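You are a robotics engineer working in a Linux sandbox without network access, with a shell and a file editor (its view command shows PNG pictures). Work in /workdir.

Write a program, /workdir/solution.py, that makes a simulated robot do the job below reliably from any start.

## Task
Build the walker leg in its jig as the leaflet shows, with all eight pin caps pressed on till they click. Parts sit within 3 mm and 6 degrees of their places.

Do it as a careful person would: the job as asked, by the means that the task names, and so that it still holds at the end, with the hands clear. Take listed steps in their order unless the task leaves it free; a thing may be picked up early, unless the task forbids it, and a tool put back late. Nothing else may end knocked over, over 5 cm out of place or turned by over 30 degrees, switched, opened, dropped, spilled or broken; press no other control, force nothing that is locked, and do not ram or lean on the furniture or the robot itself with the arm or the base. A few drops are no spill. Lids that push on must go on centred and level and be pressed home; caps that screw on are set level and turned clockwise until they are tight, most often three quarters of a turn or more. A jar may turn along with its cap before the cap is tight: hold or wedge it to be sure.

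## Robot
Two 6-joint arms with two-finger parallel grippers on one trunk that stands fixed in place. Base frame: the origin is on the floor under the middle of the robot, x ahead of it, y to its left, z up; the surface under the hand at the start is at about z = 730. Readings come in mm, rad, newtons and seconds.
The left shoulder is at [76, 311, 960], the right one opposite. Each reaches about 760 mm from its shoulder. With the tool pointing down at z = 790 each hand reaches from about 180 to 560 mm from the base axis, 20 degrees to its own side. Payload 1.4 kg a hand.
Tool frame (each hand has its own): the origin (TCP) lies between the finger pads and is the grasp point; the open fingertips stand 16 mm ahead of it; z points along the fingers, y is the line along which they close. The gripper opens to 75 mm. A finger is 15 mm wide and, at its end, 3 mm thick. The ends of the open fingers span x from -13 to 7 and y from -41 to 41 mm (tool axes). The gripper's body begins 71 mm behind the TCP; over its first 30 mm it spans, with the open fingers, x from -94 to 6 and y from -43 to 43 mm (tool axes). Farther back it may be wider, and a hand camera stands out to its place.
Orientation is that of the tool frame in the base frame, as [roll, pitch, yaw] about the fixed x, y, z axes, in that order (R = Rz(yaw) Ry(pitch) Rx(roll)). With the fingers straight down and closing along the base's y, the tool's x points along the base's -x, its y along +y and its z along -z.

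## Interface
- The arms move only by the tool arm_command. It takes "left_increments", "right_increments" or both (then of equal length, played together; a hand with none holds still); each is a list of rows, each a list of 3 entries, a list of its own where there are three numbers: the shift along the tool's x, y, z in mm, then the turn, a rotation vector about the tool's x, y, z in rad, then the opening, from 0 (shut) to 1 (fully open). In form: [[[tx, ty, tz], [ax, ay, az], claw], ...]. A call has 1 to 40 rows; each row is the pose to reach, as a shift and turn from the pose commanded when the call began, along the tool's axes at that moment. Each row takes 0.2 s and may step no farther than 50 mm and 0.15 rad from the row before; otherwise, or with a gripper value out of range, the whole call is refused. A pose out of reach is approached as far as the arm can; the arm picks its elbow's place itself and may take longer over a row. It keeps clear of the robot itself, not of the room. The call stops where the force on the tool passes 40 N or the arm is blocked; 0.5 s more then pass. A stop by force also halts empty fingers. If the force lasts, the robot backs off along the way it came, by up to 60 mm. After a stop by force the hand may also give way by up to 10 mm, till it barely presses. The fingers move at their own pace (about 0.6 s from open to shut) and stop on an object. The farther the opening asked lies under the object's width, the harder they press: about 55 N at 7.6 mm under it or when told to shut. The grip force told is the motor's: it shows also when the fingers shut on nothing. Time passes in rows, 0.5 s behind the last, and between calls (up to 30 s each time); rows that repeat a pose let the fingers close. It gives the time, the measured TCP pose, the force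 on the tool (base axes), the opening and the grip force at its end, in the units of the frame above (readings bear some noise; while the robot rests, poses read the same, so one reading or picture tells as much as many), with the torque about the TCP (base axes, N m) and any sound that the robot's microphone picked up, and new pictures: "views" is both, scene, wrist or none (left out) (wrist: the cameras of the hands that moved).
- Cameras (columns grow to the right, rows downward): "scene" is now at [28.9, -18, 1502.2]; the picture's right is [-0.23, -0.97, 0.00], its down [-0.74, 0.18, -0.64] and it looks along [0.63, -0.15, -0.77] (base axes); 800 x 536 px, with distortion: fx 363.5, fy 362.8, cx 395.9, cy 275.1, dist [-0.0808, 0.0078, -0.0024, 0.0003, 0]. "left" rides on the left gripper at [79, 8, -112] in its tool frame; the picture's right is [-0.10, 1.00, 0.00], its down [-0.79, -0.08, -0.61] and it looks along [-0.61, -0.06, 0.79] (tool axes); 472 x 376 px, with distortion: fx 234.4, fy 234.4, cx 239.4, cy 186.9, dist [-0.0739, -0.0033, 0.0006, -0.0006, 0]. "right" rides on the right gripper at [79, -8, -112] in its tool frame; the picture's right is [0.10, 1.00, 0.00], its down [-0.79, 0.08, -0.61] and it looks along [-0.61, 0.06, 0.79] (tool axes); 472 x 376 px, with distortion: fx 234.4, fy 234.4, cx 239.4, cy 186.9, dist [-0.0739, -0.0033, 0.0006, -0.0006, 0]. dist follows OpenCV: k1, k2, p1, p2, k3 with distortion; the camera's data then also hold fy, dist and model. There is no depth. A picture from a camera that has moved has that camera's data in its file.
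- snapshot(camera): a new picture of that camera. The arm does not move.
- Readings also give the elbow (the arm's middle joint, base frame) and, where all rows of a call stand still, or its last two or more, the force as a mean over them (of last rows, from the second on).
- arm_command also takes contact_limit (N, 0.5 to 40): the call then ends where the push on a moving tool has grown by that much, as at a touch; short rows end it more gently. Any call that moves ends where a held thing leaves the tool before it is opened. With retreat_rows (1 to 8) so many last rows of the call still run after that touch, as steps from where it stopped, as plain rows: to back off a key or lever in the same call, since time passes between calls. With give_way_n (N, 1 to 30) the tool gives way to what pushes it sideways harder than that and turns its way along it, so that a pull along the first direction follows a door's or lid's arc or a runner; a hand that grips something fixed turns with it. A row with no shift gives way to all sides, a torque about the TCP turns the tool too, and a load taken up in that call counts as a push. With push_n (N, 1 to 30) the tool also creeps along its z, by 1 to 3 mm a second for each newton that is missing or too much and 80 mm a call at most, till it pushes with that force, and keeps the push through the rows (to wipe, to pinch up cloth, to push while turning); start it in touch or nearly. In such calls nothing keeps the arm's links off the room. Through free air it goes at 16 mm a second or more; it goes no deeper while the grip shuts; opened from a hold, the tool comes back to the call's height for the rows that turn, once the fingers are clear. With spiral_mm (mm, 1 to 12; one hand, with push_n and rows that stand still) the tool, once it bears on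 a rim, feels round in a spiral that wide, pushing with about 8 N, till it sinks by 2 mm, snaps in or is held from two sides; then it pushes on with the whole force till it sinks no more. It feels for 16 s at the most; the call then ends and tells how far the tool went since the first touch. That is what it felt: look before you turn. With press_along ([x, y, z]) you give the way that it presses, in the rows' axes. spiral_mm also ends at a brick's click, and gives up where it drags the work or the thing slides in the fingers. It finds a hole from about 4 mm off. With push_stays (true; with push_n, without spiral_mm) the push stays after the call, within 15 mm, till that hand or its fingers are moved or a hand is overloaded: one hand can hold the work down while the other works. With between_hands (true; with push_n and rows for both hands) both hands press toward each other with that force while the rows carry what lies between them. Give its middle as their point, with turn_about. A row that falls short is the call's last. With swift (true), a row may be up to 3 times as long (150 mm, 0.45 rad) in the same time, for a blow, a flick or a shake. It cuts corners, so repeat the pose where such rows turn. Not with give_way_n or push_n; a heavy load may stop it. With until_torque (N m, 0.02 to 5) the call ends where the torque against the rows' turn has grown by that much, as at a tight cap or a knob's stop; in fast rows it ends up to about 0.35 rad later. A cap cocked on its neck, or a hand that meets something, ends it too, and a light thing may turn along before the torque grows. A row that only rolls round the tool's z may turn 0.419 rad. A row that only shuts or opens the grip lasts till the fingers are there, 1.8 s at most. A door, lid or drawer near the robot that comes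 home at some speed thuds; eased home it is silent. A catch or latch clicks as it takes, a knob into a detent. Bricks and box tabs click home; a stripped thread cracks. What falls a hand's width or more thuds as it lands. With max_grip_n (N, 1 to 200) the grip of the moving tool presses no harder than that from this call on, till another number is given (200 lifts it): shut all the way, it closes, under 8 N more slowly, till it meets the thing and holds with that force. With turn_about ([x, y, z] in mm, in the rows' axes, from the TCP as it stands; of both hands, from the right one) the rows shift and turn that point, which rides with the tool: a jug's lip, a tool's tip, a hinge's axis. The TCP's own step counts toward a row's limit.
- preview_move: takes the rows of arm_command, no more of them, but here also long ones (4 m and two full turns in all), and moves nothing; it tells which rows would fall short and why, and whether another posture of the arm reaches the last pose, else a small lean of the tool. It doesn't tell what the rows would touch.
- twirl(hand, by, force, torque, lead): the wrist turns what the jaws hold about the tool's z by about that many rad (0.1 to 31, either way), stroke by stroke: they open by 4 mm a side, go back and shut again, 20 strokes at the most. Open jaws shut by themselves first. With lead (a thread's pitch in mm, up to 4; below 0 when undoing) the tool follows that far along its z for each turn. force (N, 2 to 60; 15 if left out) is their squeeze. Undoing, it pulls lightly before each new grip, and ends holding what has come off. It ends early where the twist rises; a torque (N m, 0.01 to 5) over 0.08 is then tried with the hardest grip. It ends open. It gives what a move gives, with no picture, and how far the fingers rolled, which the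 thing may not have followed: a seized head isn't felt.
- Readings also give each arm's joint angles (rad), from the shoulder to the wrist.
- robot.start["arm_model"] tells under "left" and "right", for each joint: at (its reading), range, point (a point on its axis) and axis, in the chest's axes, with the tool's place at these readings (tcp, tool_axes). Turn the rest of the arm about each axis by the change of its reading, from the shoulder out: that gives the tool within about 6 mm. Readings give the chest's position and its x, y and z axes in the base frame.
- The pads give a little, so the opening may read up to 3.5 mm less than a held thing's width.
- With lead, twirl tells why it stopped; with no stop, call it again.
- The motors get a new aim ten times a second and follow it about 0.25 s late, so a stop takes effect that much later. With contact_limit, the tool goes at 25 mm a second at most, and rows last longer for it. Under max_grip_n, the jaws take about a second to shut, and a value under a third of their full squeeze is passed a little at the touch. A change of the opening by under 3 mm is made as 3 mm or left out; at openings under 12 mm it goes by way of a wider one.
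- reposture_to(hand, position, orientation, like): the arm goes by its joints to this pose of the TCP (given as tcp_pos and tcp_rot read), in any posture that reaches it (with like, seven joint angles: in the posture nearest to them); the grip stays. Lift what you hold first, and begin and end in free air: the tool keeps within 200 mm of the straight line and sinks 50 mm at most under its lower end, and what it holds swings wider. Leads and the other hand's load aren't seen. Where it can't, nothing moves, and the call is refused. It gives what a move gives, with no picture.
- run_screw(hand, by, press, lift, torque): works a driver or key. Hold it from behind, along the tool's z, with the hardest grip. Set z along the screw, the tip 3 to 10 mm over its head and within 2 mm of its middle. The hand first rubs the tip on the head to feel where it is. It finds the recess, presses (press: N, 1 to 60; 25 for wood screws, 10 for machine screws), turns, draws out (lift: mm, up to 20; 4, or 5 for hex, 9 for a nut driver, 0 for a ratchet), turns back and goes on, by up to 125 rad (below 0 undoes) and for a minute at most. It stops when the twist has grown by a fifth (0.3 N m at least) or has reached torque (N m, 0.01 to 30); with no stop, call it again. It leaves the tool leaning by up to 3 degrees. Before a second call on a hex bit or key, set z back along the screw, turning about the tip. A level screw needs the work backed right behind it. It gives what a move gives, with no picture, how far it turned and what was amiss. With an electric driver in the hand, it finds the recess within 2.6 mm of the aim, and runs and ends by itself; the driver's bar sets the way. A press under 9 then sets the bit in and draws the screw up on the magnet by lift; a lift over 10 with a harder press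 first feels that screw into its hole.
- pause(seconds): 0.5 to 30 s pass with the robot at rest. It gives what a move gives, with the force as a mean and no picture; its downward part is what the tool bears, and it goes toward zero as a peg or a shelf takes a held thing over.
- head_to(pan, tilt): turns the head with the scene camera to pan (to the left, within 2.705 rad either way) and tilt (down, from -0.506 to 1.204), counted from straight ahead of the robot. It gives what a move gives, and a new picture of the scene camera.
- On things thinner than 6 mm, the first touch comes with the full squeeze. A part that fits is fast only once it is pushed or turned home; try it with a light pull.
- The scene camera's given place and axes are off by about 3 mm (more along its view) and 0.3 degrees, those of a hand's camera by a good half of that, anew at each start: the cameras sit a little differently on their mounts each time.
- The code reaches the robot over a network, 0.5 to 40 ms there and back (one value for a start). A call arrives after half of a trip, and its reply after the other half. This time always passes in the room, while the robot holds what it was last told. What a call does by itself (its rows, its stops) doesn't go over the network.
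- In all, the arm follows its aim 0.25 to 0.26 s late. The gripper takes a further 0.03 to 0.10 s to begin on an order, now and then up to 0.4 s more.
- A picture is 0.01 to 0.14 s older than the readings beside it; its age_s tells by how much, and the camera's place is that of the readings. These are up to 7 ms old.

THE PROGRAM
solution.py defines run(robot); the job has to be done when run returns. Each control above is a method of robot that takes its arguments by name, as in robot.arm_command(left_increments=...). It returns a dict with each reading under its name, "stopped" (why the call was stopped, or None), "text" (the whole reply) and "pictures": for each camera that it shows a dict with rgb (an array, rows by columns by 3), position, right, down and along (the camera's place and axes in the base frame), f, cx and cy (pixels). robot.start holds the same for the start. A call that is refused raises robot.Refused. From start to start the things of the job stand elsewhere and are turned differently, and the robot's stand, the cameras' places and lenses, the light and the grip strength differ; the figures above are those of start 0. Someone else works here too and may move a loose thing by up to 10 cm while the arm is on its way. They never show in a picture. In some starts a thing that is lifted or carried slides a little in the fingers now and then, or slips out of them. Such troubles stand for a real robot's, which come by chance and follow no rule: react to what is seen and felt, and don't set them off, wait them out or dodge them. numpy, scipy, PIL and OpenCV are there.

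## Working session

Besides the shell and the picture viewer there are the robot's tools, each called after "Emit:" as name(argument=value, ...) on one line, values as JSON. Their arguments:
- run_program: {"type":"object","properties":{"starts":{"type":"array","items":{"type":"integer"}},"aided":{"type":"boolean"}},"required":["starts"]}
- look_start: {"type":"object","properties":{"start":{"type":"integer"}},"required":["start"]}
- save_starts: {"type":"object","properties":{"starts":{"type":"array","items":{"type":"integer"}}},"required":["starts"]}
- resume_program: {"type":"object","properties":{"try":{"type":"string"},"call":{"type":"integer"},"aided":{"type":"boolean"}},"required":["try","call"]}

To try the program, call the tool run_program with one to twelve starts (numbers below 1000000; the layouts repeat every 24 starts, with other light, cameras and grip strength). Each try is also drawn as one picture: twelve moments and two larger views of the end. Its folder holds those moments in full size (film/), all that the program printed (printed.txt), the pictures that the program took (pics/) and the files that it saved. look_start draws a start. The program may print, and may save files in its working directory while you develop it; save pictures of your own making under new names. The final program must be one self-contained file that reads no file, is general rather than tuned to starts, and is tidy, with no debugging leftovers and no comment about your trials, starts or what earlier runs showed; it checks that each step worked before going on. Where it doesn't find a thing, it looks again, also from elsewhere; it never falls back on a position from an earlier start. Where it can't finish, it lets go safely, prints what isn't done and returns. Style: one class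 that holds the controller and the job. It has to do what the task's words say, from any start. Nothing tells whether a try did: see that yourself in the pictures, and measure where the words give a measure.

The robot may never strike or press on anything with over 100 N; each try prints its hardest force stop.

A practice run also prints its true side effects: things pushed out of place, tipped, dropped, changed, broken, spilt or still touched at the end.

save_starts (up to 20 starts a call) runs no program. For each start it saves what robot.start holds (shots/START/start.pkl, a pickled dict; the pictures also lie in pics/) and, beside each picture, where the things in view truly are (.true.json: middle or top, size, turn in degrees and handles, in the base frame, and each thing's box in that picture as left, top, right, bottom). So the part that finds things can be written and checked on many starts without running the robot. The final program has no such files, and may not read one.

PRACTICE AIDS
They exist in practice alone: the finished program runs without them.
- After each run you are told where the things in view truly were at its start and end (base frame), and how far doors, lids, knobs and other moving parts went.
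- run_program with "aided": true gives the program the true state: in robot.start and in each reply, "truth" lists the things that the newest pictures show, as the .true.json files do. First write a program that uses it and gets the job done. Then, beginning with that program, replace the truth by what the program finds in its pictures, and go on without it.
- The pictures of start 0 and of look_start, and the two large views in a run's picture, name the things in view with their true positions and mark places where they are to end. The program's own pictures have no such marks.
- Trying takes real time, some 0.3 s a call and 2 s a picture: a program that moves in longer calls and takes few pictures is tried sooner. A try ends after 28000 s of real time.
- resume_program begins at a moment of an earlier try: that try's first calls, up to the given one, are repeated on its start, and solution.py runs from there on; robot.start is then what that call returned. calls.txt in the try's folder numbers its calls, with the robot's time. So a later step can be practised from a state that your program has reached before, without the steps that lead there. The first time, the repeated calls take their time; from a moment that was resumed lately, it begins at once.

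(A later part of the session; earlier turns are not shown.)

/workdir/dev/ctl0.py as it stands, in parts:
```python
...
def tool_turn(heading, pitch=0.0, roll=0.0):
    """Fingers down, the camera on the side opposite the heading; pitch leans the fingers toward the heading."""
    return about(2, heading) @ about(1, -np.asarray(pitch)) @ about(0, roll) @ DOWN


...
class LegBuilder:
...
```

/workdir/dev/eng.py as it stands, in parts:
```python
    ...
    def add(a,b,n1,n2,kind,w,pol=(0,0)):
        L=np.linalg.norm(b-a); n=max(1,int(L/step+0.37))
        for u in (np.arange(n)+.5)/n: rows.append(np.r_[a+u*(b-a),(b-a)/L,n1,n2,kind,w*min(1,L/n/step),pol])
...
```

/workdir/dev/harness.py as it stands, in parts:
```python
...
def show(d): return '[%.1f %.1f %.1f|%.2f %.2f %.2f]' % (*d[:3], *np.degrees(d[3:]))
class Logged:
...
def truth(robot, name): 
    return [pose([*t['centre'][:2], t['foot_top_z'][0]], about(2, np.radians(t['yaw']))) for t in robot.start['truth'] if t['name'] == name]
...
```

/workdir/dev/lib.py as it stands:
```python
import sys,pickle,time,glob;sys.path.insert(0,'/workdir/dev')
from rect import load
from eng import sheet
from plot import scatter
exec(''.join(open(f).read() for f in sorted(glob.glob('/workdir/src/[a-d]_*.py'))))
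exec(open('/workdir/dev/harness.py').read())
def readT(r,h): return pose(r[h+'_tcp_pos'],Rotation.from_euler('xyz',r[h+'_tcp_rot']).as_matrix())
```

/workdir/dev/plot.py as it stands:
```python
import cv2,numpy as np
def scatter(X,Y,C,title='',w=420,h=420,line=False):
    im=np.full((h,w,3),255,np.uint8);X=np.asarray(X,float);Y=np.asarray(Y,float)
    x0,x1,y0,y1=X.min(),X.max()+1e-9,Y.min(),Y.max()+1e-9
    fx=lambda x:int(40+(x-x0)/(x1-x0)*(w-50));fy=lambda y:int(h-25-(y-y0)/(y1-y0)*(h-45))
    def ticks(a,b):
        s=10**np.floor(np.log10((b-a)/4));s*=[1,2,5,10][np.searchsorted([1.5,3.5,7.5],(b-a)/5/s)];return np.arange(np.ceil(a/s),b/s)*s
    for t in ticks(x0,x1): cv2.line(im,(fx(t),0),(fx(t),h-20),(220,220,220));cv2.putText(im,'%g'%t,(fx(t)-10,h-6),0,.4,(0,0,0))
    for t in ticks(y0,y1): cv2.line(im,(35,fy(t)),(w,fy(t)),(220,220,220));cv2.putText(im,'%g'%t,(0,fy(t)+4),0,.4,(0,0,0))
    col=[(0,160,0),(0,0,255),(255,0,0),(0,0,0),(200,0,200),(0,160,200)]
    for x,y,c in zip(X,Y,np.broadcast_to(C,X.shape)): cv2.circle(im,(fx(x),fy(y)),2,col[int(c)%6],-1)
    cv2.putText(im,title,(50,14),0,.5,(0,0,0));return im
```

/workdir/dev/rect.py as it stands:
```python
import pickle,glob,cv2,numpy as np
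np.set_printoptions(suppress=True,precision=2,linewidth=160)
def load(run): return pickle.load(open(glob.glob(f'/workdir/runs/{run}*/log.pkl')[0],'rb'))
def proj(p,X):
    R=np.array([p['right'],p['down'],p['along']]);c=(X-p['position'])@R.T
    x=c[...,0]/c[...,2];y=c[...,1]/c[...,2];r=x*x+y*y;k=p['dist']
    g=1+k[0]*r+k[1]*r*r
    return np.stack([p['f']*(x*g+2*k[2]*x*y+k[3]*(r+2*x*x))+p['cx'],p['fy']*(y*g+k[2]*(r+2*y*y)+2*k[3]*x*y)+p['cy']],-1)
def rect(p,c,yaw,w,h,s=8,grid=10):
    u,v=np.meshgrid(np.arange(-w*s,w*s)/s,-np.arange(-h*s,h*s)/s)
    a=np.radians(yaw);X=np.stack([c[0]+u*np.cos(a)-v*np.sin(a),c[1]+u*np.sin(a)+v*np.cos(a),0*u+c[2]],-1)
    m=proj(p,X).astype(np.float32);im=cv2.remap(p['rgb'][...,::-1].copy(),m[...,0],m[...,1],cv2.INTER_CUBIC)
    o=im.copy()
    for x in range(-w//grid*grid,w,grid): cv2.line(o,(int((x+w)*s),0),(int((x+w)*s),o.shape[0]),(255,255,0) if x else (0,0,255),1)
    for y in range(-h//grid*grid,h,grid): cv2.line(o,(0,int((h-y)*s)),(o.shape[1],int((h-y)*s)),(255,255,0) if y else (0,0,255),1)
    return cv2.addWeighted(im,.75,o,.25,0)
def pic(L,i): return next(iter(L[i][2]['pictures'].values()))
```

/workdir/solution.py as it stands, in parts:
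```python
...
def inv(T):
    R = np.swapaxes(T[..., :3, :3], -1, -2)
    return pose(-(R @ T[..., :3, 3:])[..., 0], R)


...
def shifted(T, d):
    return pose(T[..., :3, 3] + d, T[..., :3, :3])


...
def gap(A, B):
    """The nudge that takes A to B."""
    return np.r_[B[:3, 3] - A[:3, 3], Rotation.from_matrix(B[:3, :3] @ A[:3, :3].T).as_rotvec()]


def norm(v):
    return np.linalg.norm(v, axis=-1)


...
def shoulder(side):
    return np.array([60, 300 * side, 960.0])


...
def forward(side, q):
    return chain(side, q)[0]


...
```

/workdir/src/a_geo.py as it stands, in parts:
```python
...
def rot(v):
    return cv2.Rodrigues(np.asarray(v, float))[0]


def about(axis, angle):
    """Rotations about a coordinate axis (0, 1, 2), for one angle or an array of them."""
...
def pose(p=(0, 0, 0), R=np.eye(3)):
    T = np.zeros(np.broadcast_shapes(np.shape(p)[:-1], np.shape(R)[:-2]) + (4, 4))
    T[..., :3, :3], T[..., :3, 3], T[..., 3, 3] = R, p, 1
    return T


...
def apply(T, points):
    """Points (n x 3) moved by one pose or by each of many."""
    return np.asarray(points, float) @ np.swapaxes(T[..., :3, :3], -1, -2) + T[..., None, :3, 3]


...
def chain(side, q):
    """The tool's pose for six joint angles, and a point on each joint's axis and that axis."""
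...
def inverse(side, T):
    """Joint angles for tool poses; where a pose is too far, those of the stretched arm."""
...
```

Emit:
run_program(starts=[5,1], aided=true)

```text
start 5: the program ran to its end; ended at 87 s after 70 calls; force stops 0; side effects: none; picture: runs/013_start5/film.png
truly, at the start (base frame, mm): leg jig middle [392.0, -92.0, 751.0], turned -90.0 degrees; hip block middle [440.0, 119.0, 758.0], turned -95.0 degrees; knee block middle [553.0, 128.0, 758.0], turned 30.0 degrees; foot block middle [554.0, 10.0, 758.0], turned -122.0 degrees; foot sole middle [430.0, -372.0, 750.0], turned -149.0 degrees; thigh link middle [334.0, 241.0, 746.0], turned 174.0 degrees; thigh link middle [426.0, 277.0, 743.0], turned -72.0 degrees; shin link middle [272.0, 141.0, 746.0], turned -75.0 degrees; shin link middle [554.0, -339.0, 746.0], turned -70.0 degrees; pin cap middle [307.0, -230.0, 748.0], turned 67.0 degrees; pin cap middle [501.0, -148.0, 748.0], turned -22.0 degrees; pin cap middle [345.0, -399.0, 748.0], turned 25.0 degrees; pin cap middle [270.0, -386.0, 748.0], turned -164.0 degrees; pin cap middle [301.0, -201.0, 748.0], turned -7.0 degrees; pin cap middle [529.0, -415.0, 748.0], turned -111.0 degrees; pin cap middle [319.0, -338.0, 748.0], turned 178.0 degrees
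truly, at the end (base frame, mm): leg jig middle [392.0, -92.0, 751.0], turned -90.0 degrees; hip block middle [440.0, 119.0, 758.0], turned -95.0 degrees; knee block middle [553.0, 128.0, 758.0], turned 30.0 degrees; foot block middle [554.0, 10.0, 758.0], turned -122.0 degrees; foot sole middle [430.0, -372.0, 750.0], turned -149.0 degrees; thigh link middle [334.0, 241.0, 746.0], turned 174.0 degrees; thigh link middle [426.0, 277.0, 742.0], turned -72.0 degrees; shin link middle [272.0, 141.0, 746.0], turned -75.0 degrees; shin link middle [554.0, -339.0, 746.0], turned -70.0 degrees; pin cap middle [307.0, -230.0, 748.0], turned 67.0 degrees; pin cap middle [501.0, -148.0, 748.0], turned -22.0 degrees; pin cap middle [345.0, -399.0, 748.0], turned 25.0 degrees; pin cap middle [270.0, -386.0, 748.0], turned -164.0 degrees; pin cap middle [301.0, -201.0, 748.0], turned -7.0 degrees; pin cap middle [529.0, -415.0, 748.0], turned -111.0 degrees; pin cap middle [319.0, -338.0, 748.0], turned 178.0 degrees
 -0.38] 
side10 t 60.8 err [3.4 -12.0 12.4|-1.98 -1.36 -0.32] p [445.0, -61.7, 776.7] F [0.4, -1.1, 0.8] [-0.45, -0.65, 0.69] 
side15 t 61.9 err [3.3 -11.6 12.4|-2.04 -1.30 -0.39] p [448.3, -57.6, 776.7] F [0.1, -0.1, -0.2] [0.13, -1.8, 0.66] 
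side0 t 63.0 err [9.8 -4.7 12.7|-1.19 -1.96 0.15] p [444.5, -61.6, 777.0] F [0.1, 0.1, 0.2] [0.17, 1.06, 0.92] 
out-5 t 64.1 err [11.3 -6.6 12.6|-1.31 -2.08 0.16] p [442.3, -60.1, 776.9] F [2.8, -1.6, -0.1] [4.6, -3.6, -0.35] 
out-10 t 65.2 err [11.2 -6.8 12.4|-1.39 -2.16 0.16] p [438.6, -56.8, 776.7] F [1.8, -1.2, -0.3] [3.9, -3.22, -0.62] 
out-15 t 66.3 err [11.0 -6.8 12.3|-1.39 -2.16 0.04] p [434.8, -53.4, 776.6] F [2.1, -1.1, 0.6] [3.07, -3.37, -0.58] 
out0 t 67.4 err [5.2 -1.6 12.4|-0.35 -1.09 0.04] p [439.9, -58.5, 776.7] F [-1.4, 2.4, 0.5] [-5.18, 4.82, 2.42] 
 t 68.7 err [2.6 0.1 2.3|0.32 -0.39 0.03] p [437.3, -56.8, 816.6] F [0.6, -0.3, -0.4] [-0.44, 0.76, -2.2] 
 t 69.8 err [3.9 -2.0 12.7|-0.27 -1.01 0.03] p [438.6, -58.9, 807.0] F [0.5, 0.4, 0.3] [0.74, -0.25, 2.23] 
push4 t 72.3 err [3.8 -2.4 -17.8|-0.23 -0.97 0.03] p [438.5, -59.3, 776.5] F [-2.8, 2.5, 1.9] [-0.34, 0.82, 2.8] 
zero t 73.4 err [3.9 -2.5 -17.5|-0.27 -1.01 0.03] p [438.6, -59.4, 776.8] F [-0.7, 0.7, 1.7] [-0.46, 0.91, 1.73] 
up t 74.5 err [3.4 -1.9 -26.9|-0.16 -0.88 0.03] p [438.1, -58.8, 777.4] F [0.1, -0.1, -1.4] [0.42, 0.17, -1.13] 
up t 75.6 err [0.2 1.0 -29.7|0.48 -0.22 0.09] p [434.9, -55.9, 784.6] F [1.1, -0.4, -1.0] [-0.06, 0.63, -2.01] 
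up t 76.7 err [0.7 0.4 -29.0|0.33 -0.24 0.02] p [435.4, -56.5, 795.3] F [0.4, 1.1, -0.7] [-0.2, 0.23, -2.17] 
back t 77.8 err [0.5 0.1 1.0|0.33 -0.24 -0.09] p [435.2, -56.8, 795.3] F [0.2, 0.1, -0.8] [-0.05, 0.06, -0.73] 
push10 t 80.3 err [6.0 -5.2 -18.2|-1.20 -1.63 0.10] p [440.7, -62.1, 776.1] F [-2.3, 2.0, 3.6] [-1.58, 1.58, 3.71] 
zero t 81.5 err [6.0 -5.2 -18.1|-1.20 -1.63 0.10] p [440.7, -62.1, 776.2] F [-2.4, 2.1, 4.5] [-2.01, 1.67, 4.45] 
up t 82.6 err [6.0 -5.4 -27.4|-1.20 -1.63 -0.01] p [440.7, -62.3, 776.9] F [0.4, -1.0, 0.7] [1.06, -1.3, 0.5] 
up t 83.7 err [2.5 -2.6 -36.7|-0.51 -0.78 -0.08] p [437.2, -59.5, 777.6] F [0.0, 0.7, -1.1] [-0.07, 0.08, -2.16] 
up t 84.8 err [0.0 0.1 -39.5|0.12 -0.12 -0.08] p [434.7, -56.8, 784.8] F [0.2, 0.3, -1.4] [-0.36, 0.42, -2.33] 
back t 85.9 err [1.1 -0.9 1.7|-0.04 -0.28 -0.08] p [435.8, -57.8, 796.0] F [0.6, -0.7, -1.5] [1.1, -1.19, -2.24] 
 t 87.2 err [-0.2 0.4 -0.0|0.08 -0.16 -0.08] p [434.5, -56.5, 854.3] F [-0.4, 0.5, -0.4] [-0.96, 1.43, -1.61]

start 1: the program ran to its end; ended at 87 s after 70 calls; force stops 0; side effects: none; picture: runs/013_start1/film.png
truly, at the start (base frame, mm): leg jig middle [442.0, 8.0, 751.0], turned -90.0 degrees; hip block middle [541.0, 208.0, 758.0], turned -106.0 degrees; knee block middle [621.0, 272.0, 758.0], turned -177.0 degrees; foot block middle [550.0, 351.0, 758.0], turned 76.0 degrees; foot sole middle [612.0, -8.0, 750.0], turned -63.0 degrees; thigh link middle [344.0, 110.0, 746.0], turned -71.0 degrees; thigh link middle [449.0, 351.0, 746.0], turned 38.0 degrees; shin link middle [433.0, 253.0, 746.0], turned -85.0 degrees; shin link middle [485.0, -337.0, 746.0], turned 13.0 degrees; pin cap middle [576.0, 48.0, 748.0], turned -121.0 degrees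; pin cap middle [311.0, -230.0, 736.0], turned -179.0 degrees; pin cap middle [547.0, -68.0, 748.0], turned -34.0 degrees; pin cap middle [376.0, -300.0, 748.0], turned -139.0 degrees; pin cap middle [356.0, -339.0, 748.0], turned -46.0 degrees; pin cap middle [590.0, -162.0, 748.0], turned -115.0 degrees; green project board middle [480.0, 10.0, 736.0], turned -90.0 degrees
truly, at the end (base frame, mm): leg jig middle [442.0, 8.0, 751.0], turned -90.0 degrees; hip block middle [541.0, 208.0, 758.0], turned -106.0 degrees; knee block middle [621.0, 272.0, 758.0], turned -177.0 degrees; foot block middle [550.0, 351.0, 758.0], turned 76.0 degrees; foot sole middle [612.0, -8.0, 750.0], turned -63.0 degrees; thigh link middle [344.0, 110.0, 746.0], turned -71.0 degrees; thigh link middle [449.0, 351.0, 746.0], turned 38.0 degrees; shin link middle [433.0, 253.0, 746.0], turned -85.0 degrees; shin link middle [485.0, -337.0, 746.0], turned 13.0 degrees; pin cap middle [576.0, 48.0, 748.0], turned -121.0 degrees; pin cap middle [311.0, -230.0, 736.0], turned -179.0 degrees; pin cap middle [547.0, -68.0, 748.0], turned -34.0 degrees; pin cap middle [376.0, -300.0, 748.0], turned -139.0 degrees; pin cap middle [636.0, -196.0, 748.0], turned -136.0 degrees; pin cap middle [356.0, -339.0, 748.0], turned -46.0 degrees; pin cap middle [590.0, -162.0, 748.0], turned -115.0 degrees
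780.6] F [-1.6, 0.5, 2.4] [-2.39, -0.07, 1.95] 
side10 t 60.8 err [3.1 -8.9 16.3|-1.33 -1.40 -0.42] p [492.0, 41.5, 780.6] F [-1.1, 0.3, 2.2] [-1.41, -0.5, 1.68] 
side15 t 61.9 err [2.7 -8.6 16.2|-1.44 -1.40 -0.60] p [494.2, 46.1, 780.5] F [-2.3, -0.2, 1.7] [-2.88, 0.2, 2.27] 
side0 t 63.0 err [8.7 0.4 16.4|-0.56 -1.87 0.10] p [492.4, 42.2, 780.7] F [-0.8, 1.6, 3.1] [0.05, 1.35, 3.4] 
out-5 t 64.1 err [12.5 -2.3 16.6|-0.76 -2.63 0.16] p [491.9, 42.1, 780.9] F [2.0, 1.4, 2.8] [3.84, -1.08, 1.49] 
out-10 t 65.2 err [15.8 -4.6 16.7|-1.13 -3.40 0.23] p [491.0, 42.4, 781.0] F [2.4, -0.5, 0.1] [3.66, -1.27, 0.63] 
out-15 t 66.4 err [16.5 -6.1 16.6|-1.32 -3.70 0.12] p [487.4, 43.5, 780.9] F [2.9, -0.9, 1.3] [4.31, -1.84, 1.14] 
out0 t 67.5 err [6.2 0.4 16.3|-0.20 -1.90 0.10] p [489.9, 42.2, 780.6] F [-2.8, 2.2, 2.9] [-4.43, 3.25, 3.34] 
 t 68.8 err [1.3 2.3 1.7|0.63 -0.39 0.03] p [485.0, 44.1, 816.0] F [-0.7, 0.6, -0.9] [-1.23, 1.0, -1.63] 
 t 69.9 err [4.7 0.2 10.9|0.14 -1.17 0.03] p [488.4, 42.0, 805.2] F [0.1, 1.1, 1.0] [0.12, -0.14, 1.88] 
push4 t 72.4 err [4.3 -0.3 -13.5|0.06 -1.12 -0.03] p [488.0, 41.5, 780.8] F [-1.0, 0.7, 3.5] [-1.03, 0.8, 3.33] 
zero t 73.5 err [4.3 -0.3 -13.5|0.06 -1.12 -0.03] p [488.0, 41.5, 780.8] F [-1.6, 2.4, 2.9] [-1.56, 1.19, 3.5] 
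up t 74.7 err [4.1 -0.3 -22.9|0.06 -1.12 -0.03] p [487.8, 41.5, 781.4] F [0.0, 0.4, -0.4] [0.97, 0.21, -1.55] 
up t 75.8 err [0.2 2.3 -28.4|0.58 -0.29 0.02] p [483.9, 44.1, 785.9] F [0.0, 0.2, -1.1] [-0.07, 0.09, -2.09] 
up t 76.9 err [0.6 1.7 -26.9|0.43 -0.53 -0.04] p [484.3, 43.5, 797.4] F [0.3, 0.2, -0.5] [0.21, 0.48, -2.08] 
back t 78.0 err [1.3 -0.8 4.6|-0.21 -0.21 -0.02] p [485.0, 41.0, 798.9] F [-1.7, 1.1, 0.0] [-3.1, 2.03, 0.73] 
push10 t 80.5 err [5.7 -3.5 -14.2|-0.83 -1.04 0.03] p [489.4, 38.3, 780.1] F [-2.2, 1.8, 7.6] [-2.24, 1.57, 5.08] 
zero t 81.7 err [5.7 -3.6 -14.1|-0.75 -1.09 0.10] p [489.4, 38.2, 780.2] F [-2.9, 2.9, 7.4] [-2.71, 2.16, 6.92] 
up t 82.8 err [5.4 -3.8 -23.8|-0.81 -1.19 0.10] p [489.1, 38.0, 780.5] F [-1.1, 0.7, 2.9] [-1.66, 1.33, 2.02] 
up t 83.9 err [5.1 -3.1 -33.0|-0.77 -0.94 0.03] p [488.8, 38.7, 781.3] F [0.3, 0.5, -0.7] [1.11, -0.82, -1.26] 
up t 85.0 err [0.4 0.2 -37.2|-0.06 0.24 0.04] p [484.1, 42.0, 787.1] F [-0.1, 0.7, -0.8] [1.29, -1.16, -1.7] 
back t 86.1 err [-0.2 -0.2 0.3|-0.06 0.24 0.04] p [483.5, 41.6, 794.6] F [0.1, 0.2, -0.7] [0.46, 0.37, -1.79] 
 t 87.4 err [0.5 -0.3 0.9|-0.12 0.14 0.04] p [484.2, 41.5, 855.2] F [-0.1, 0.9, -0.5] [0.15, -0.07, -2.02]
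```

```bash
cd /workdir; ls -la --time-style=full-iso runs/013* runs/014* | grep -E 'runs|log.pkl|printed'
```

```text
runs/013_start1:
-rw-r--r--  1 agent agent 2683744 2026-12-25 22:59:15.801006515 +0000 log.pkl
-rw-r--r--  1 agent agent    7908 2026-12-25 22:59:15.799927389 +0000 printed.txt
runs/013_start5:
-rw-r--r--  1 agent agent 2683071 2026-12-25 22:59:12.195927237 +0000 log.pkl
-rw-r--r--  1 agent agent    8000 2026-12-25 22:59:12.191927237 +0000 printed.txtls: cannot access 'runs/014*': No such file or directory
```

```bash
cd /workdir; head -50 runs/013_start5/printed.txt | sed 's/ t [0-9.]* err//; s/F \[[^]]*\]//' | cut -c1-120
```

```text
=== pitch 0.0 [352. -62. 760.] [0.89 1.17 0.83 1.15 1.57 0.  ]
 [1.2 -0.9 1.1|-0.16 -0.25 0.43] p [354.5, -64.5, 867.1]  [-1.48, 2.21, -0.53] 
 [0.5 -1.2 0.9|-0.11 -0.05 0.43] p [353.8, -64.8, 806.9]  [1.68, -1.91, 0.76] 
z20 [0.1 -0.5 2.6|-0.11 -0.05 0.43] p [353.4, -64.1, 798.6]  [1.4, -2.04, 0.95] 
z15 [-0.1 0.3 1.7|-0.11 -0.05 0.43] p [353.2, -63.3, 792.7]  [2.19, -2.91, 0.63] 
z10 [0.7 -0.5 4.2|-0.33 -0.23 0.43] p [354.0, -64.1, 790.2]  [0.13, -0.13, 1.38] 
z5 [0.1 -0.1 3.5|-0.11 -0.13 0.43] p [353.4, -63.7, 784.5]  [-1.81, 2.19, 1.05] 
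z0 [0.3 -0.5 3.9|-0.07 -0.10 0.43] p [353.6, -64.1, 779.9]  [-0.66, 0.08, 0.56] 
z-5 [-0.2 -1.4 8.1|-0.20 -0.21 0.31] p [353.1, -65.0, 779.1]  [0.31, -0.01, 3.67] 
z-10 [0.2 -0.9 12.8|-0.11 -0.13 0.31] p [353.5, -64.5, 778.8]  [1.89, -1.79, 4.89] 
z-15 [0.2 -0.6 17.2|-0.11 -0.13 0.31] p [353.5, -64.2, 778.2]  [-1.05, 0.88, 6.36] 
z-20 [0.2 -0.5 21.9|-0.20 -0.21 0.43] p [353.5, -64.1, 777.9]  [2.2, -3.42, 7.46] 
z-25 [0.3 -0.7 26.9|-0.20 -0.21 0.43] p [353.6, -64.3, 777.9]  [-0.69, 1.06, 9.38] 
side5 [-2.2 -2.8 12.6|-0.28 -0.11 0.20] p [354.9, -63.2, 778.6]  [0.25, -2.08, 3.18] 
side10 [-5.6 -5.5 12.6|-0.62 0.13 0.02] p [355.4, -62.8, 778.6]  [0.08, -3.07, 4.15] 
side15 [-8.5 -7.8 12.5|-1.09 0.71 0.02] p [356.4, -61.9, 778.5]  [-4.22, 1.49, 3.86] 
side0 [0.4 -0.3 12.3|-0.87 0.44 0.19] p [353.7, -63.9, 778.3]  [1.34, -1.03, 2.89] 
out-5 [3.5 -4.0 12.6|-1.48 -0.27 0.07] p [353.6, -63.7, 778.6]  [3.98, -4.96, 4.14] 
out-10 [6.2 -7.7 12.8|-2.32 -0.95 0.12] p [353.2, -63.5, 778.8]  [4.43, -4.79, 4.08] 
out-15 [8.9 -11.1 12.8|-3.01 -1.65 0.12] p [352.7, -63.0, 778.8]  [4.68, -4.8, 3.8] 
out0 [0.3 -0.5 12.8|-0.71 0.06 0.02] p [353.6, -64.1, 778.8]  [-5.06, 6.72, 3.46] 
 [-1.9 2.9 -9.4|0.40 0.96 0.03] p [351.4, -60.7, 806.6]  [-0.2, 0.45, -2.11] 
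 [-0.5 -0.5 0.4|-0.49 0.24 -0.09] p [352.8, -64.1, 796.4]  [1.06, -0.58, 0.98] 
push4 [-0.5 -0.9 -17.3|-0.46 0.11 -0.09] p [352.8, -64.5, 778.7]  [-0.37, 0.66, 2.55] 
zero [-0.5 -0.9 -17.3|-0.46 0.11 -0.09] p [352.8, -64.5, 778.7]  [-0.52, 0.99, 3.48] 
up [-0.8 -0.2 -26.7|-0.42 0.15 -0.09] p [352.5, -63.8, 779.3]  [-1.45, 2.45, -0.76] 
up [-2.0 1.5 -33.4|0.04 0.59 -0.09] p [351.3, -62.1, 782.6]  [1.92, -1.51, -1.23] 
up [-1.4 1.0 -32.1|-0.01 0.47 -0.09] p [351.9, -62.6, 793.9]  [-0.11, 0.52, -1.4] 
back [1.4 -1.2 4.5|-0.53 -0.16 0.02] p [354.7, -64.8, 800.5]  [-1.42, 2.26, -0.09] 
push10 [1.0 -1.2 -17.6|-0.53 -0.16 0.02] p [354.3, -64.8, 778.4]  [-0.34, 0.53, 3.86] 
zero [1.0 -1.2 -17.5|-0.58 -0.20 0.02] p [354.3, -64.8, 778.5]  [-0.56, 0.51, 5.28] 
up [1.0 -1.1 -27.1|-0.58 -0.20 0.02] p [354.3, -64.7, 778.9]  [1.43, -1.91, 1.17] 
up [0.7 -0.2 -34.2|-0.35 -0.02 0.02] p [354.0, -63.8, 781.8]  [-0.2, 0.26, -1.61] 
up [-0.5 0.6 -38.7|-0.04 0.23 0.03] p [352.8, -63.0, 787.3]  [1.76, -1.75, -1.23] 
back [1.2 -0.2 1.5|-0.00 -0.27 -0.09] p [354.5, -63.8, 797.5]  [2.01, -1.57, -1.17] 
 [1.3 0.3 1.4|0.04 -0.23 -0.09] p [354.6, -63.3, 857.4]  [-3.4, 4.37, -0.44] 
=== pitch 0.6 [440. -62. 760.] [ 0.76  0.81  1.61  0.12  1.57 -0.  ]
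 [0.0 -1.6 3.5|0.52 -0.26 0.12] p [434.7, -58.5, 867.8]  [3.77, -3.6, 0.15] 
 [1.8 -2.7 9.8|0.07 -0.78 0.21] p [436.5, -59.6, 814.1]  [0.06, -0.8, 1.42] 
z20 [2.3 -3.1 10.3|0.07 -0.78 0.33] p [437.0, -60.0, 804.6]  [-0.02, -0.77, 1.4] 
z15 [1.8 -2.7 10.5|-0.01 -0.87 0.33] p [436.5, -59.6, 799.8]  [0.29, -0.55, 1.19] 
z10 [1.8 -2.8 10.7|-0.01 -0.87 0.33] p [436.5, -59.7, 795.0]  [0.48, -0.57, 1.2] 
z5 [2.5 -2.5 10.5|0.04 -0.75 0.41] p [437.2, -59.4, 789.8]  [0.04, -0.63, 1.53] 
z0 [2.5 -2.6 10.8|-0.01 -0.87 0.33] p [437.2, -59.5, 785.1]  [-0.2, -0.45, 1.37] 
z-5 [2.5 -2.5 10.3|-0.01 -0.87 0.38] p [437.2, -59.4, 779.6]  [-0.23, -0.33, 1.38] 
z-10 [3.1 -3.2 12.6|-0.16 -0.96 0.35] p [437.8, -60.1, 776.9]  [-1.63, 0.6, 2.19] 
z-15 [4.4 -4.1 17.2|-0.47 -1.21 0.38] p [439.1, -61.0, 776.5]  [-1.72, 0.68, 3.42] 
z-20 [6.2 -5.8 21.9|-0.91 -1.67 0.38] p [440.9, -62.7, 776.2]  [-3.58, 2.84, 5.34] 
z-25 [8.2 -7.5 26.6|-1.38 -2.17 0.33] p [442.9, -64.4, 775.9]  [-2.24, 0.73, 6.28] 
side5 [5.7 -9.7 12.6|-1.64 -1.61 -0.19] p [443.8, -63.0, 776.9]  [-1.02, -0.17, -0.38] 
```

```bash
cd /workdir && cat > dev/stiff.py <<'EOF'
exec(open('/workdir/dev/lib.py').read())
from scipy.optimize import least_squares
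S=[]
for run in ('013_start5','013_start1'):
    A=load(run);h='left';s=1;cmd=readT(A[0][2],h)
    for i,e in enumerate(A[1:],1):
        n,k,r=e[:3]; w=k[h+'_increments'][-1]
        cmd=cmd@pose(w[0],rot(w[1]))
        if 'push_n' in k: break
        q=inverse(s,readT(r,h)); qa=inverse(s,cmd); T,P,Ax=chain(s,q); tip=apply(T,[(2,0,16)])[0]
        J=np.array([np.cross(a,(tip-p)/1000) for p,a in zip(P,Ax)])
        S.append((qa-q,J,np.array(r[h+'_mean force']),i))
K=np.array([80,80,80,10,10,10.]);fr=np.array([.18,.72,.56,.06,.045,.035])
for d,J,Fr,i in S[:22]:
    tau=K*d;F=np.linalg.lstsq(J/fr[:,None],-tau/fr,rcond=None)[0];print(i,np.round(d*1e3),'F',F,Fr,'res',(tau+J@F))
EOF
python3 dev/stiff.py | cut -c1-200
```

```text
1 [ 1. -9. 23. -9. -2. -7.] F [-0.04  0.05  1.39] [-1.48  2.21 -0.53] res [ 0.07 -1.32  1.55 -0.01 -0.02 -0.07]
2 [ 0. -6. 15. -7.  1. -7.] F [-0.14 -0.02  1.02] [ 1.68 -1.91  0.76] res [ 0.07 -0.89  1.01 -0.01 -0.02 -0.07]
3 [ 0.  2.  6. -7.  1. -7.] F [-0.12 -0.02  1.05] [ 1.4  -2.04  0.95] res [ 0.08 -0.29  0.32 -0.   -0.01 -0.07]
4 [ 1.  7. -6.  1.  1. -6.] F [-0.01 -0.09  0.12] [ 2.19 -2.91  0.63] res [ 0.12  0.48 -0.55  0.   -0.01 -0.06]
5 [ 1. 10. -2. -1.  1. -6.] F [ 0.03 -0.12  0.98] [ 0.13 -0.13  1.38] res [ 0.13  0.37 -0.42  0.   -0.   -0.06]
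6 [ 0.  8. -1. -4. -1. -7.] F [-0.05 -0.03  0.92] [-1.81  2.19  1.05] res [ 0.07  0.21 -0.24  0.   -0.02 -0.07]
7 [  0.   4.   8. -10.  -1.  -7.] F [-0.13  0.05  1.53] [-0.66  0.08  0.56] res [ 0.06 -0.35  0.4  -0.   -0.02 -0.07]
8 [ -2.  12.  10. -17.  -1.  -7.] F [-0.23  0.03  2.77] [ 0.31 -0.01  3.67] res [-0.06 -0.26  0.3  -0.   -0.04 -0.06]
9 [ -1.  16.  21. -34.  -1.  -6.] F [-0.35  0.3   4.7 ] [ 1.89 -1.79  4.89] res [ 0.   -0.73  0.83 -0.01 -0.02 -0.06]
10 [ -0.  24.  22. -43.  -1.  -6.] F [-0.43  0.43  6.05] [-1.05  0.88  6.36] res [ 0.02 -0.65  0.74 -0.01 -0.02 -0.05]
11 [  0.  35.  20. -50.  -1.  -7.] F [-0.48  0.48  7.22] [ 2.2  -3.42  7.46] res [ 0.05 -0.27  0.31 -0.   -0.02 -0.07]
12 [  0.  42.  27. -64.  -1.  -7.] F [-0.62  0.64  9.04] [-0.69  1.06  9.38] res [ 0.04 -0.52  0.59 -0.01 -0.02 -0.07]
13 [ -6.  20.  12. -27.   2.  -9.] F [-0.57 -0.05  4.15] [ 0.25 -2.08  3.18] res [-0.26 -0.18  0.21 -0.   -0.07 -0.07]
14 [-13.  24.   5. -22.   9. -13.] F [-0.97 -0.5   3.68] [ 0.08 -3.07  4.15] res [-0.5   0.31 -0.28  0.   -0.11 -0.08]
15 [-15.  25.   3. -21.  22. -16.] F [-1.45 -0.9   3.43] [-4.22  1.49  3.86] res [-0.45  0.48 -0.4   0.   -0.1  -0.08]
16 [  6.  24.   3. -20.  16.   2.] F [-0.28 -0.03  3.75] [ 1.34 -1.03  2.89] res [ 0.56  0.3  -0.49  0.    0.1   0.04]
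17 [  5.  20.  15. -12.  13.   3.] F [-0.   -0.25  4.27] [ 3.98 -4.96  4.14] res [ 0.44 -0.33  0.28 -0.    0.09  0.04]
18 [ 4. 22. 15.  4. 13.  2.] F [ 0.31 -0.69  4.12] [ 4.43 -4.79  4.08] res [ 0.43 -0.21  0.14 -0.    0.08  0.03]
19 [ 4. 23. 17. 19. 11.  1.] F [ 0.63 -1.06  3.96] [ 4.68 -4.8   3.8 ] res [ 0.36 -0.19  0.14 -0.    0.07  0.02]
20 [  3.  28.  -1. -17.   9.   2.] F [-0.17 -0.    3.51] [-5.06  6.72  3.46] res [ 0.28  0.66 -0.79  0.01  0.06  0.03]
21 [  4. -10. -22.  15.   9.   3.] F [-0.18  0.03 -3.56] [-0.2   0.45 -2.11] res [ 0.34  0.83 -0.98  0.01  0.07  0.04]
22 [  1.   6. -10.   8.   9.   3.] F [-0.04 -0.29 -0.44] [ 1.06 -0.58  0.98] res [ 0.2   0.67 -0.79  0.01  0.05  0.04]
```

```bash
cd /workdir && cat > dev/stiff.py <<'EOF'
exec(open('/workdir/dev/lib.py').read())
for run in ('013_start5','013_start1'):
    A=load(run);h='left';s=1;cmd=readT(A[0][2],h);S={}
    for i,e in enumerate(A[1:],1):
        n,k,r=e[:3]; w=k[h+'_increments'][-1]
        cmd=cmd@pose(w[0],rot(w[1]))
        if i==37: cmd=readT(r,h)
        q=inverse(s,readT(r,h)); qa=inverse(s,cmd); T,P,Ax=chain(s,q); tip=apply(T,[(2,0,16)])[0]
        J=np.array([np.cross(a,(tip-p)/1000) for p,a in zip(P,Ax)]);hd=-q[0]
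        R=about(2,hd)
        if 38<=i<=56: print(i,np.round((qa-q)*1e3),np.array(r[h+'_mean force'])@R,r[h+'_mean force'][2], r[h+'_moment'])
        if i==46: print(J@R)
EOF
python3 dev/stiff.py | cut -c1-200 | head -26
```

```text
38 [-0. -1.  4. -3. -1. -2.] [ 0.52 -0.57  1.4 ] 1.4 [0.04, 0.0, 0.03]
39 [-1.  3. -3.  2. -1. -2.] [ 0.59 -0.19  1.19] 1.19 [0.04, 0.01, 0.06]
40 [-1.  3. -3.  1. -2. -2.] [ 0.74 -0.08  1.2 ] 1.2 [0.03, -0.01, 0.04]
41 [ 1.  1.  1. -2. -1. -3.] [ 0.47 -0.43  1.53] 1.53 [0.03, 0.0, 0.02]
42 [ 0.  3. -1.  1. -1. -1.] [ 0.17 -0.46  1.37] 1.37 [0.05, -0.03, 0.02]
43 [ 0.  2. -2.  2. -2. -2.] [ 0.06 -0.4   1.38] 1.38 [0.05, 0.03, 0.0]
44 [ 0.  6.  0. -1. -1. -2.] [-1.59 -0.7   2.19] 2.19 [0.07, 0.02, 0.06]
45 [ 1. 14.  2. -4.  0. -3.] [-1.71 -0.7   3.42] 3.42 [0.12, 0.08, 0.04]
46 [ 1. 23.  3. -3.  0. -3.] [-4.55 -0.43  5.34] 5.34 [0.09, 0.06, 0.03]
[[ 0.   -0.53  0.  ]
 [-0.2  -0.   -0.51]
 [-0.38 -0.   -0.32]
 [-0.23 -0.   -0.11]
 [-0.    0.18  0.  ]
 [ 0.   -0.05 -0.  ]]
47 [ 1. 31.  4.  0.  1. -1.] [-2.12 -1.02  6.28] 6.28 [0.1, 0.06, 0.09]
48 [-1. -3.  3. 31. 13. -2.] [-0.63 -0.82 -0.38] -0.38 [-0.06, -0.03, 0.01]
49 [-5. -3.  1. 34. 18. -8.] [ 0.11 -0.78  0.69] 0.69 [-0.07, -0.04, -0.01]
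50 [-4. -1. -2. 35. 21. -7.] [ 1.31 -1.24  0.66] 0.66 [-0.08, 0.02, 0.01]
51 [ 9. -1.  1. 30.  7.  7.] [-0.6   0.89  0.92] 0.92 [-0.06, -0.02, -0.01]
52 [ 8. -7. 11. 29.  7.  6.] [ 5.82  0.55 -0.35] -0.35 [-0.01, -0.01, -0.06]
53 [ 8. -7.  8. 34.  7.  6.] [ 5.05  0.34 -0.62] -0.62 [-0.04, -0.06, -0.02]
54 [ 8. -7.  8. 34.  8.  8.] [ 4.55 -0.33 -0.58] -0.58 [-0.04, -0.04, -0.03]
55 [ 7.  6. -3.  6.  7.  7.] [-7.08 -0.07  2.42] 2.42 [0.0, 0.01, 0.02]
56 [  7. -14.  -6.  11.   7.   7.] [-0.84  0.25 -2.2 ] -2.2 [-0.02, -0.05, 0.0]
38 [ 2.  0. -3.  3.  3.  2.] [ 0.4  -0.26  1.45] 1.45 [-0.02, 0.01, -0.01]
```

```bash
cd /workdir && cat > dev/x3.py <<'EOF'
def run(robot):
    robot = Logged(robot); b = LegBuilder(robot)
    readT = lambda r, h: pose(r[h+'_tcp_pos'], Rotation.from_euler('xyz', r[h+'_tcp_rot']).as_matrix())
    h = 'left'; K = np.array([80, 80, 80, 20, 20, 20.])
    cmd = [readT(robot.start, h)]; rec = []
    def move(T, n=1, hold=2, F=None, **o):
        q0 = inverse(1, T)
        if F is not None:
            _, P, Ax = chain(1, q0); tip = apply(T, [(2, 0, 16)])[0]
            J = np.array([np.cross(a, (tip - p) / 1000) for p, a in zip(P, Ax)])
            T = forward(1, q0 + J @ F / K); n = 4; hold = 4
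        d = gap(np.eye(4), inv(cmd[0]) @ T); n = max(n, int(max(norm(d[:3]) / 35, norm(d[3:]) / .1)) + 1)
        rows = [[(d[:3] * u).tolist(), (d[3:] * u).tolist(), 0.0] for u in list(np.arange(1, n + 1) / n) + [1] * hold]
        r = robot.arm_command(left_increments=rows, views='none', **o); cmd[0] = T
        if F is not None: rec.append((F, q0, inverse(1, T), inverse(1, readT(r, h)), J, r[h + '_mean force'], r[h+'_moment'], r['stopped']))
    try:
        jig = truth(robot, 'leg jig')[0]
        for spot, pitch, roll in ((apply(jig, [(-30, -40, 18)])[0], 0.0, 0), (apply(jig, [(-30, 48, 18)])[0], 0.6, 0), (apply(jig, [(-30, -40, 18)])[0], 0.1, 0.5)):
            d = spot - shoulder(1); hd = np.arctan2(d[1], d[0]); R = tool_turn(hd, pitch, roll); out = about(2, hd) @ X; side = about(2, hd) @ Y
            T0 = pose(spot - R @ [2, 0, 16], R)
            move(shifted(T0, 60 * Z)); move(shifted(T0, 15 * Z))
            for F in (-3 * Z, -10 * Z, -20 * Z, -20 * Z + 5 * out, -20 * Z - 5 * out, -20 * Z + 5 * side, -20 * Z - 5 * side, -3 * Z): move(T0, F=F)
            move(shifted(T0, 60 * Z))
    except Exception: traceback.print_exc()
    pickle.dump(rec, open('rec.pkl', 'wb'))
EOF
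cat src/[a-d]_*.py dev/ctl0.py dev/harness.py dev/x3.py > solution.py
```

```text
(no output)
```

Emit:
run_program(starts=[5], aided=true)

```text
start 5: the program ran to its end; ended at 65 s after 33 calls; force stops 0; side effects: none; picture: runs/014_start5/film.png
truly, at the start (base frame, mm): leg jig middle [392.0, -92.0, 751.0], turned -90.0 degrees; hip block middle [440.0, 119.0, 758.0], turned -95.0 degrees; knee block middle [553.0, 128.0, 758.0], turned 30.0 degrees; foot block middle [554.0, 10.0, 758.0], turned -122.0 degrees; foot sole middle [430.0, -372.0, 750.0], turned -149.0 degrees; thigh link middle [334.0, 241.0, 746.0], turned 174.0 degrees; thigh link middle [426.0, 277.0, 743.0], turned -72.0 degrees; shin link middle [272.0, 141.0, 746.0], turned -75.0 degrees; shin link middle [554.0, -339.0, 746.0], turned -70.0 degrees; pin cap middle [307.0, -230.0, 748.0], turned 67.0 degrees; pin cap middle [501.0, -148.0, 748.0], turned -22.0 degrees; pin cap middle [345.0, -399.0, 748.0], turned 25.0 degrees; pin cap middle [270.0, -386.0, 748.0], turned -164.0 degrees; pin cap middle [301.0, -201.0, 748.0], turned -7.0 degrees; pin cap middle [529.0, -415.0, 748.0], turned -111.0 degrees; pin cap middle [319.0, -338.0, 748.0], turned 178.0 degrees
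truly, at the end (base frame, mm): leg jig middle [392.0, -92.0, 751.0], turned -90.0 degrees; hip block middle [440.0, 119.0, 758.0], turned -95.0 degrees; knee block middle [553.0, 128.0, 758.0], turned 30.0 degrees; foot block middle [554.0, 10.0, 758.0], turned -122.0 degrees; foot sole middle [431.0, -372.0, 750.0], turned -149.0 degrees; thigh link middle [334.0, 241.0, 746.0], turned 174.0 degrees; thigh link middle [426.0, 277.0, 742.0], turned -72.0 degrees; shin link middle [272.0, 141.0, 746.0], turned -75.0 degrees; shin link middle [554.0, -339.0, 746.0], turned -70.0 degrees; pin cap middle [307.0, -230.0, 748.0], turned 67.0 degrees; pin cap middle [501.0, -148.0, 748.0], turned -22.0 degrees; pin cap middle [345.0, -399.0, 748.0], turned 25.0 degrees; pin cap middle [270.0, -386.0, 748.0], turned -164.0 degrees; pin cap middle [301.0, -201.0, 748.0], turned -7.0 degrees; pin cap middle [529.0, -415.0, 748.0], turned -111.0 degrees; pin cap middle [319.0, -338.0, 748.0], turned 178.0 degrees
```

```bash
cd /workdir; cat > /tmp/a.py <<'EOF'
exec(open('/workdir/dev/lib.py').read())
for F,q0,qa,q,J,Fr,M,st in pickle.load(open(sorted(glob.glob('runs/*/rec.pkl'))[-1],'rb')):
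    R=about(2,-q[0]); T,P,Ax=chain(1,q); tip=apply(T,[(2,0,16)])[0]
    J=np.array([np.cross(a,(tip-p)/1000) for p,a in zip(P,Ax)])
    Fe=np.linalg.solve(J[:3],-80*(qa-q)[:3]); 
    print((F@R).round(),'e',show(gap(forward(1,q0),T)),'F',(np.array(Fr)@R).round(1),(Fe@R).round(1),'dq',np.round((qa-q)*1e3)[3:],'tau',-(J@Fr)[3:],-(J@Fe)[3:],st or '')
EOF
python3 /tmp/a.py
```

```text
[ 0.  0. -3.] e [-1.0 0.7 2.8|0.28 0.11 0.31] F [2.6 0.1 4.4] [ 1.6 -0.1  2.8] dq [-20.  -2.  -6.] tau [ 0.45 -0.02  0.  ] [ 0.27  0.02 -0.01] 
[  0.   0. -10.] e [-0.9 1.1 1.8|0.16 0.17 0.20] F [ 0.4  0.  10.2] [-1.8  0.1 11.7] dq [-29.   1.  -3.] tau [-0.38 -0.    0.  ] [-1.02 -0.01  0.  ] 
[  0.   0. -20.] e [-1.3 1.4 0.2|0.46 0.25 0.14] F [ 3.1 -0.2 19.6] [ 2.  -0.1 18.7] dq [-57.  -2.  -3.] tau [-0.15  0.04 -0.01] [-0.39  0.01 -0.  ] 
[  5.   0. -20.] e [-0.9 0.5 0.6|0.50 0.29 0.14] F [ 0.  -0.4 17.4] [ 4.7 -0.2 13.8] dq [-131.   -2.   -3.] tau [-0.84  0.08 -0.02] [ 0.54  0.03 -0.01] 
[ -5.  -0. -20.] e [-2.9 3.1 -1.0|1.05 0.43 0.02] F [ 5.8  0.1 20.1] [ 7.  -0.4 18.4] dq [ 2. -6. -3.] tau [ 0.45 -0.03  0.01] [ 0.86  0.06 -0.01] 
[  0.   5. -20.] e [0.8 3.1 0.1|0.77 0.14 0.19] F [ 2.4 -4.1 19.2] [ 6.5 -4.5 15.8] dq [-64.  39. -12.] tau [-0.32  0.72 -0.18] [ 0.9   0.79 -0.2 ] 
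[  0.  -5. -20.] e [-4.2 -0.5 0.7|0.41 0.59 -0.20] F [ 0.2  3.1 18.3] [ 4.6  4.  17.2] dq [-63. -42.   9.] tau [-0.86 -0.56  0.14] [ 0.34 -0.71  0.18] 
[ 0.  0. -3.] e [1.2 -1.0 2.8|0.15 0.00 0.20] F [-3.7 -0.2  2.7] [14.6  0.1 -5.4] dq [-31.  -2.  -3.] tau [-1.07  0.03 -0.01] [ 3.98 -0.01  0.  ] 
[ 0.  0. -3.] e [-4.3 2.9 2.2|0.66 0.72 0.02] F [-2.3 -0.2  5. ] [-4.1 -0.3  6.6] dq [-8. -1. -2.] tau [-0.02  0.03 -0.01] [-0.29  0.05 -0.01] 
[  0.   0. -10.] e [-4.5 3.4 0.5|0.77 0.77 -0.06] F [-5.2 -0.4 14.4] [-3.8 -0.2 13.1] dq [32. -1.  0.] tau [ 0.22  0.07 -0.02] [ 0.43  0.04 -0.01] 
[  0.   0. -20.] e [-5.7 4.1 -1.9|0.89 0.82 -0.15] F [-5.8 -0.6 25.8] [-5.4 -0.3 23.6] dq [92. -1.  1.] tau [ 1.22  0.1  -0.02] [ 1.11  0.06 -0.01] 
[  5.   0. -20.] e [-4.9 3.4 -1.0|0.53 0.60 -0.10] F [-8.3 -0.7 22.4] [-11.7  -0.2  24.5] dq [40.  1. -0.] tau [ 0.34  0.13 -0.03] [-0.27  0.05 -0.01] 
[ -5.  -0. -20.] e [-8.6 6.9 -4.6|1.28 1.23 -0.03] F [-2.8 -0.2 25.5] [-4.2 -0.4 25.7] dq [151.  -2.  -1.] tau [ 1.87  0.02 -0.01] [ 1.55  0.06 -0.02] 
[  0.   5. -20.] e [-3.7 5.8 -2.0|0.40 0.81 0.20] F [-7.9 -3.8 23.7] [-7.9 -4.3 24.9] dq [103.  50. -13.] tau [ 0.57  0.72 -0.18] [ 0.69  0.8  -0.2 ] 
[  0.  -5. -20.] e [-8.4 0.7 -1.6|0.49 1.04 -0.50] F [-5.9  3.4 23.8] [-5.5  3.8 23.7] dq [ 94. -40.   8.] tau [ 1.01 -0.6   0.15] [ 1.1  -0.67  0.17] 
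[ 0.  0. -3.] e [-3.0 1.6 2.0|0.22 0.34 0.15] F [-4.3 -0.2  4.8] [-4.8 -0.3  6.7] dq [ 6. -1. -4.] tau [-0.53  0.04 -0.01] [-0.45  0.05 -0.01] 
[ 0.  0. -3.] e [19.0 -5.2 3.4|-9.09 0.68 -0.80] F [-3.5 -0.1  4.7] [-80.7  -2.2  57.8] dq [215.  84.  71.] tau [-0.9  -0.34  0.11] [-20.28  -4.37   1.62] 
[  0.   0. -10.] e [18.8 -5.3 1.7|-8.07 0.80 -0.84] F [-0.7 -0.8 10.8] [-67.5  -1.1  55.4] dq [173.  48.  78.] tau [-0.26 -0.6   0.16] [-17.17  -4.29   1.52] 
[  0.   0. -20.] e [17.9 -5.8 -0.2|-6.33 0.51 -1.39] F [-2.9 -0.6 19.2] [-50.3  -0.5  53. ] dq [118. -14.  92.] tau [-1.   -1.31  0.36] [-13.11  -4.2    1.39] 
[  5.   1. -20.] e [19.1 -5.8 0.0|-5.87 -0.07 -1.40] F [-6.3 -1.3 18.2] [-50.8  -1.1  49.9] dq [ 54. -19.  92.] tau [-1.82 -1.2   0.35] [-13.16  -3.99   1.34] 
[ -5.  -1. -20.] e [18.2 -4.6 -0.6|-4.69 -0.32 -2.16] F [-0.2 -1.3 20. ] [-38.6  -0.4  48. ] dq [163. -48. 101.] tau [-0.4  -1.32  0.34] [-10.23  -3.98   1.24] 
[ -1.   5. -20.] e [19.8 -4.2 -0.6|-4.95 -0.47 -1.78] F [-5.  -5.6 19.8] [-42.8  -5.3  48.1] dq [118.  -0.  88.] tau [-1.56 -0.64  0.2 ] [-11.22  -3.21   1.08] 
[  1.  -5. -20.] e [15.9 -7.5 -0.1|-5.45 -0.55 -2.28] F [-1.2  1.6 18.2] [-51.4   1.5  52.7] dq [111. -78. 107.] tau [-0.56 -1.67  0.43] [-13.3   -4.76   1.52] 
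[ 0.  0. -3.] e [20.3 -4.7 2.7|-7.48 -0.71 -1.53] F [-1.1 -0.8  3.9] [-74.6  -3.9  53.1] dq [209.  49.  79.] tau [-0.29 -0.17  0.05] [-18.67  -4.09   1.48] 
```

```bash
cd /workdir; cat > /tmp/a.py <<'EOF'
exec(open('/workdir/dev/lib.py').read())
import re
seen=set()
for run in ('012_start5','010_start1','011_start5','009_start1','006_start22'):
    try: A=load(run)
    except Exception as e: print(run,e); continue
    for e in A[1:]:
        r=e[2]
        for k,v in r.items():
            if k not in seen: seen.add(k); print(k,'::',str(v)[:150].replace('\n','|')) if not k.startswith('right_') else 0
        for l in r['text'].split('\n'):
            key=re.sub(r'[-0-9.]+','#',l)[:60]
            if not re.match(r'^[a-z_ ,]+: [\[#]',key) and key not in seen and 'truth' not in key: seen.add(key); print('   L:',l[:420])
EOF
python3 /tmp/a.py | cut -c1-430 | head -70
```

```text
stopped :: None
text :: t: 7.5|left_tcp_pos: [297.8, 427.5, 980.1]|left_tcp_rot: [3.128, 0.007, -3.14]|left_contact_force: [2.4, 0.2, -1.1]|left_moment: [0.09, -0.02, 0.06]|l
t :: 7.5
left_tcp_pos :: [297.8, 427.5, 980.1]
left_tcp_rot :: [3.128, 0.007, -3.14]
left_contact_force :: [2.4, 0.2, -1.1]
left_moment :: [0.09, -0.02, 0.06]
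left_gripper_width :: 75.0
left_grasp_force :: 0.1
left_joint angles :: [-0.421, 0.131, 0.0, 1.684, 1.314, 1.58, -0.417]
left_elbow :: [110.1, 322.0, 1222.2]
left joints allow a turn about the tool's z of :: [1.571, -2.618]
chest position :: [0.0, 0.0, 959.9]
chest axes :: [[1.0, 0.0, 0.0], [0.0, 1.0, 0.0], [0.0, 0.0, 1.0]]
head pan, tilt :: [-0.251, 1.115]
truth :: [{'name': 'leg jig', 'centre': [392.0, -92.0, 751.0], 'size': [300.0, 118.0, 18.0], 'yaw': -90.0, 'tilt': 0, 'foot_top_z': [742.0, 760.0]}, {'name': '
pictures :: {}
   L: left joints allow a turn about the tool's z of: [1.571, -2.618]
right joints allow a turn about the tool's z of :: [2.967, -1.396]
   L: right joints allow a turn about the tool's z of: [2.967, -1.396]
taken :: 
left_mean force :: [0.0, 0.15, -0.31]
the left tool went since the first touch :: [0.2, -0.2, 0.1]
stops so far :: 1, the hardest at 40 N
stopped in row 1 (left hand) :: the force on the tool passed its limit at 40 N (the readings are from after the stop); the commanded pose is now the measured one
   L: stopped in row 1 (left hand): the force on the tool passed its limit at 40 N (the readings are from after the stop); the commanded pose is now the measured one
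the right tool went since the first touch :: [0.4, -0.2, 0.8]
left hand out of reach, approached as far as the arm can :: row 2 (row 2: joint 6 at its end (1 is at the shoulder); short by 3.0 mm and 0.087 rad)
   L: left hand out of reach, approached as far as the arm can: row 2 (row 2: joint 6 at its end (1 is at the shoulder); short by 3.0 mm and 0.087 rad)
stopped in row 5 (left hand) :: it sank and bears again, or is held from two sides; the commanded pose is now the measured one
   L: stopped in row 5 (left hand): it sank and bears again, or is held from two sides; the commanded pose is now the measured one
the left forearm leant on something, up to 24 N :: 
   L: the left forearm leant on something, up to 24 N
```

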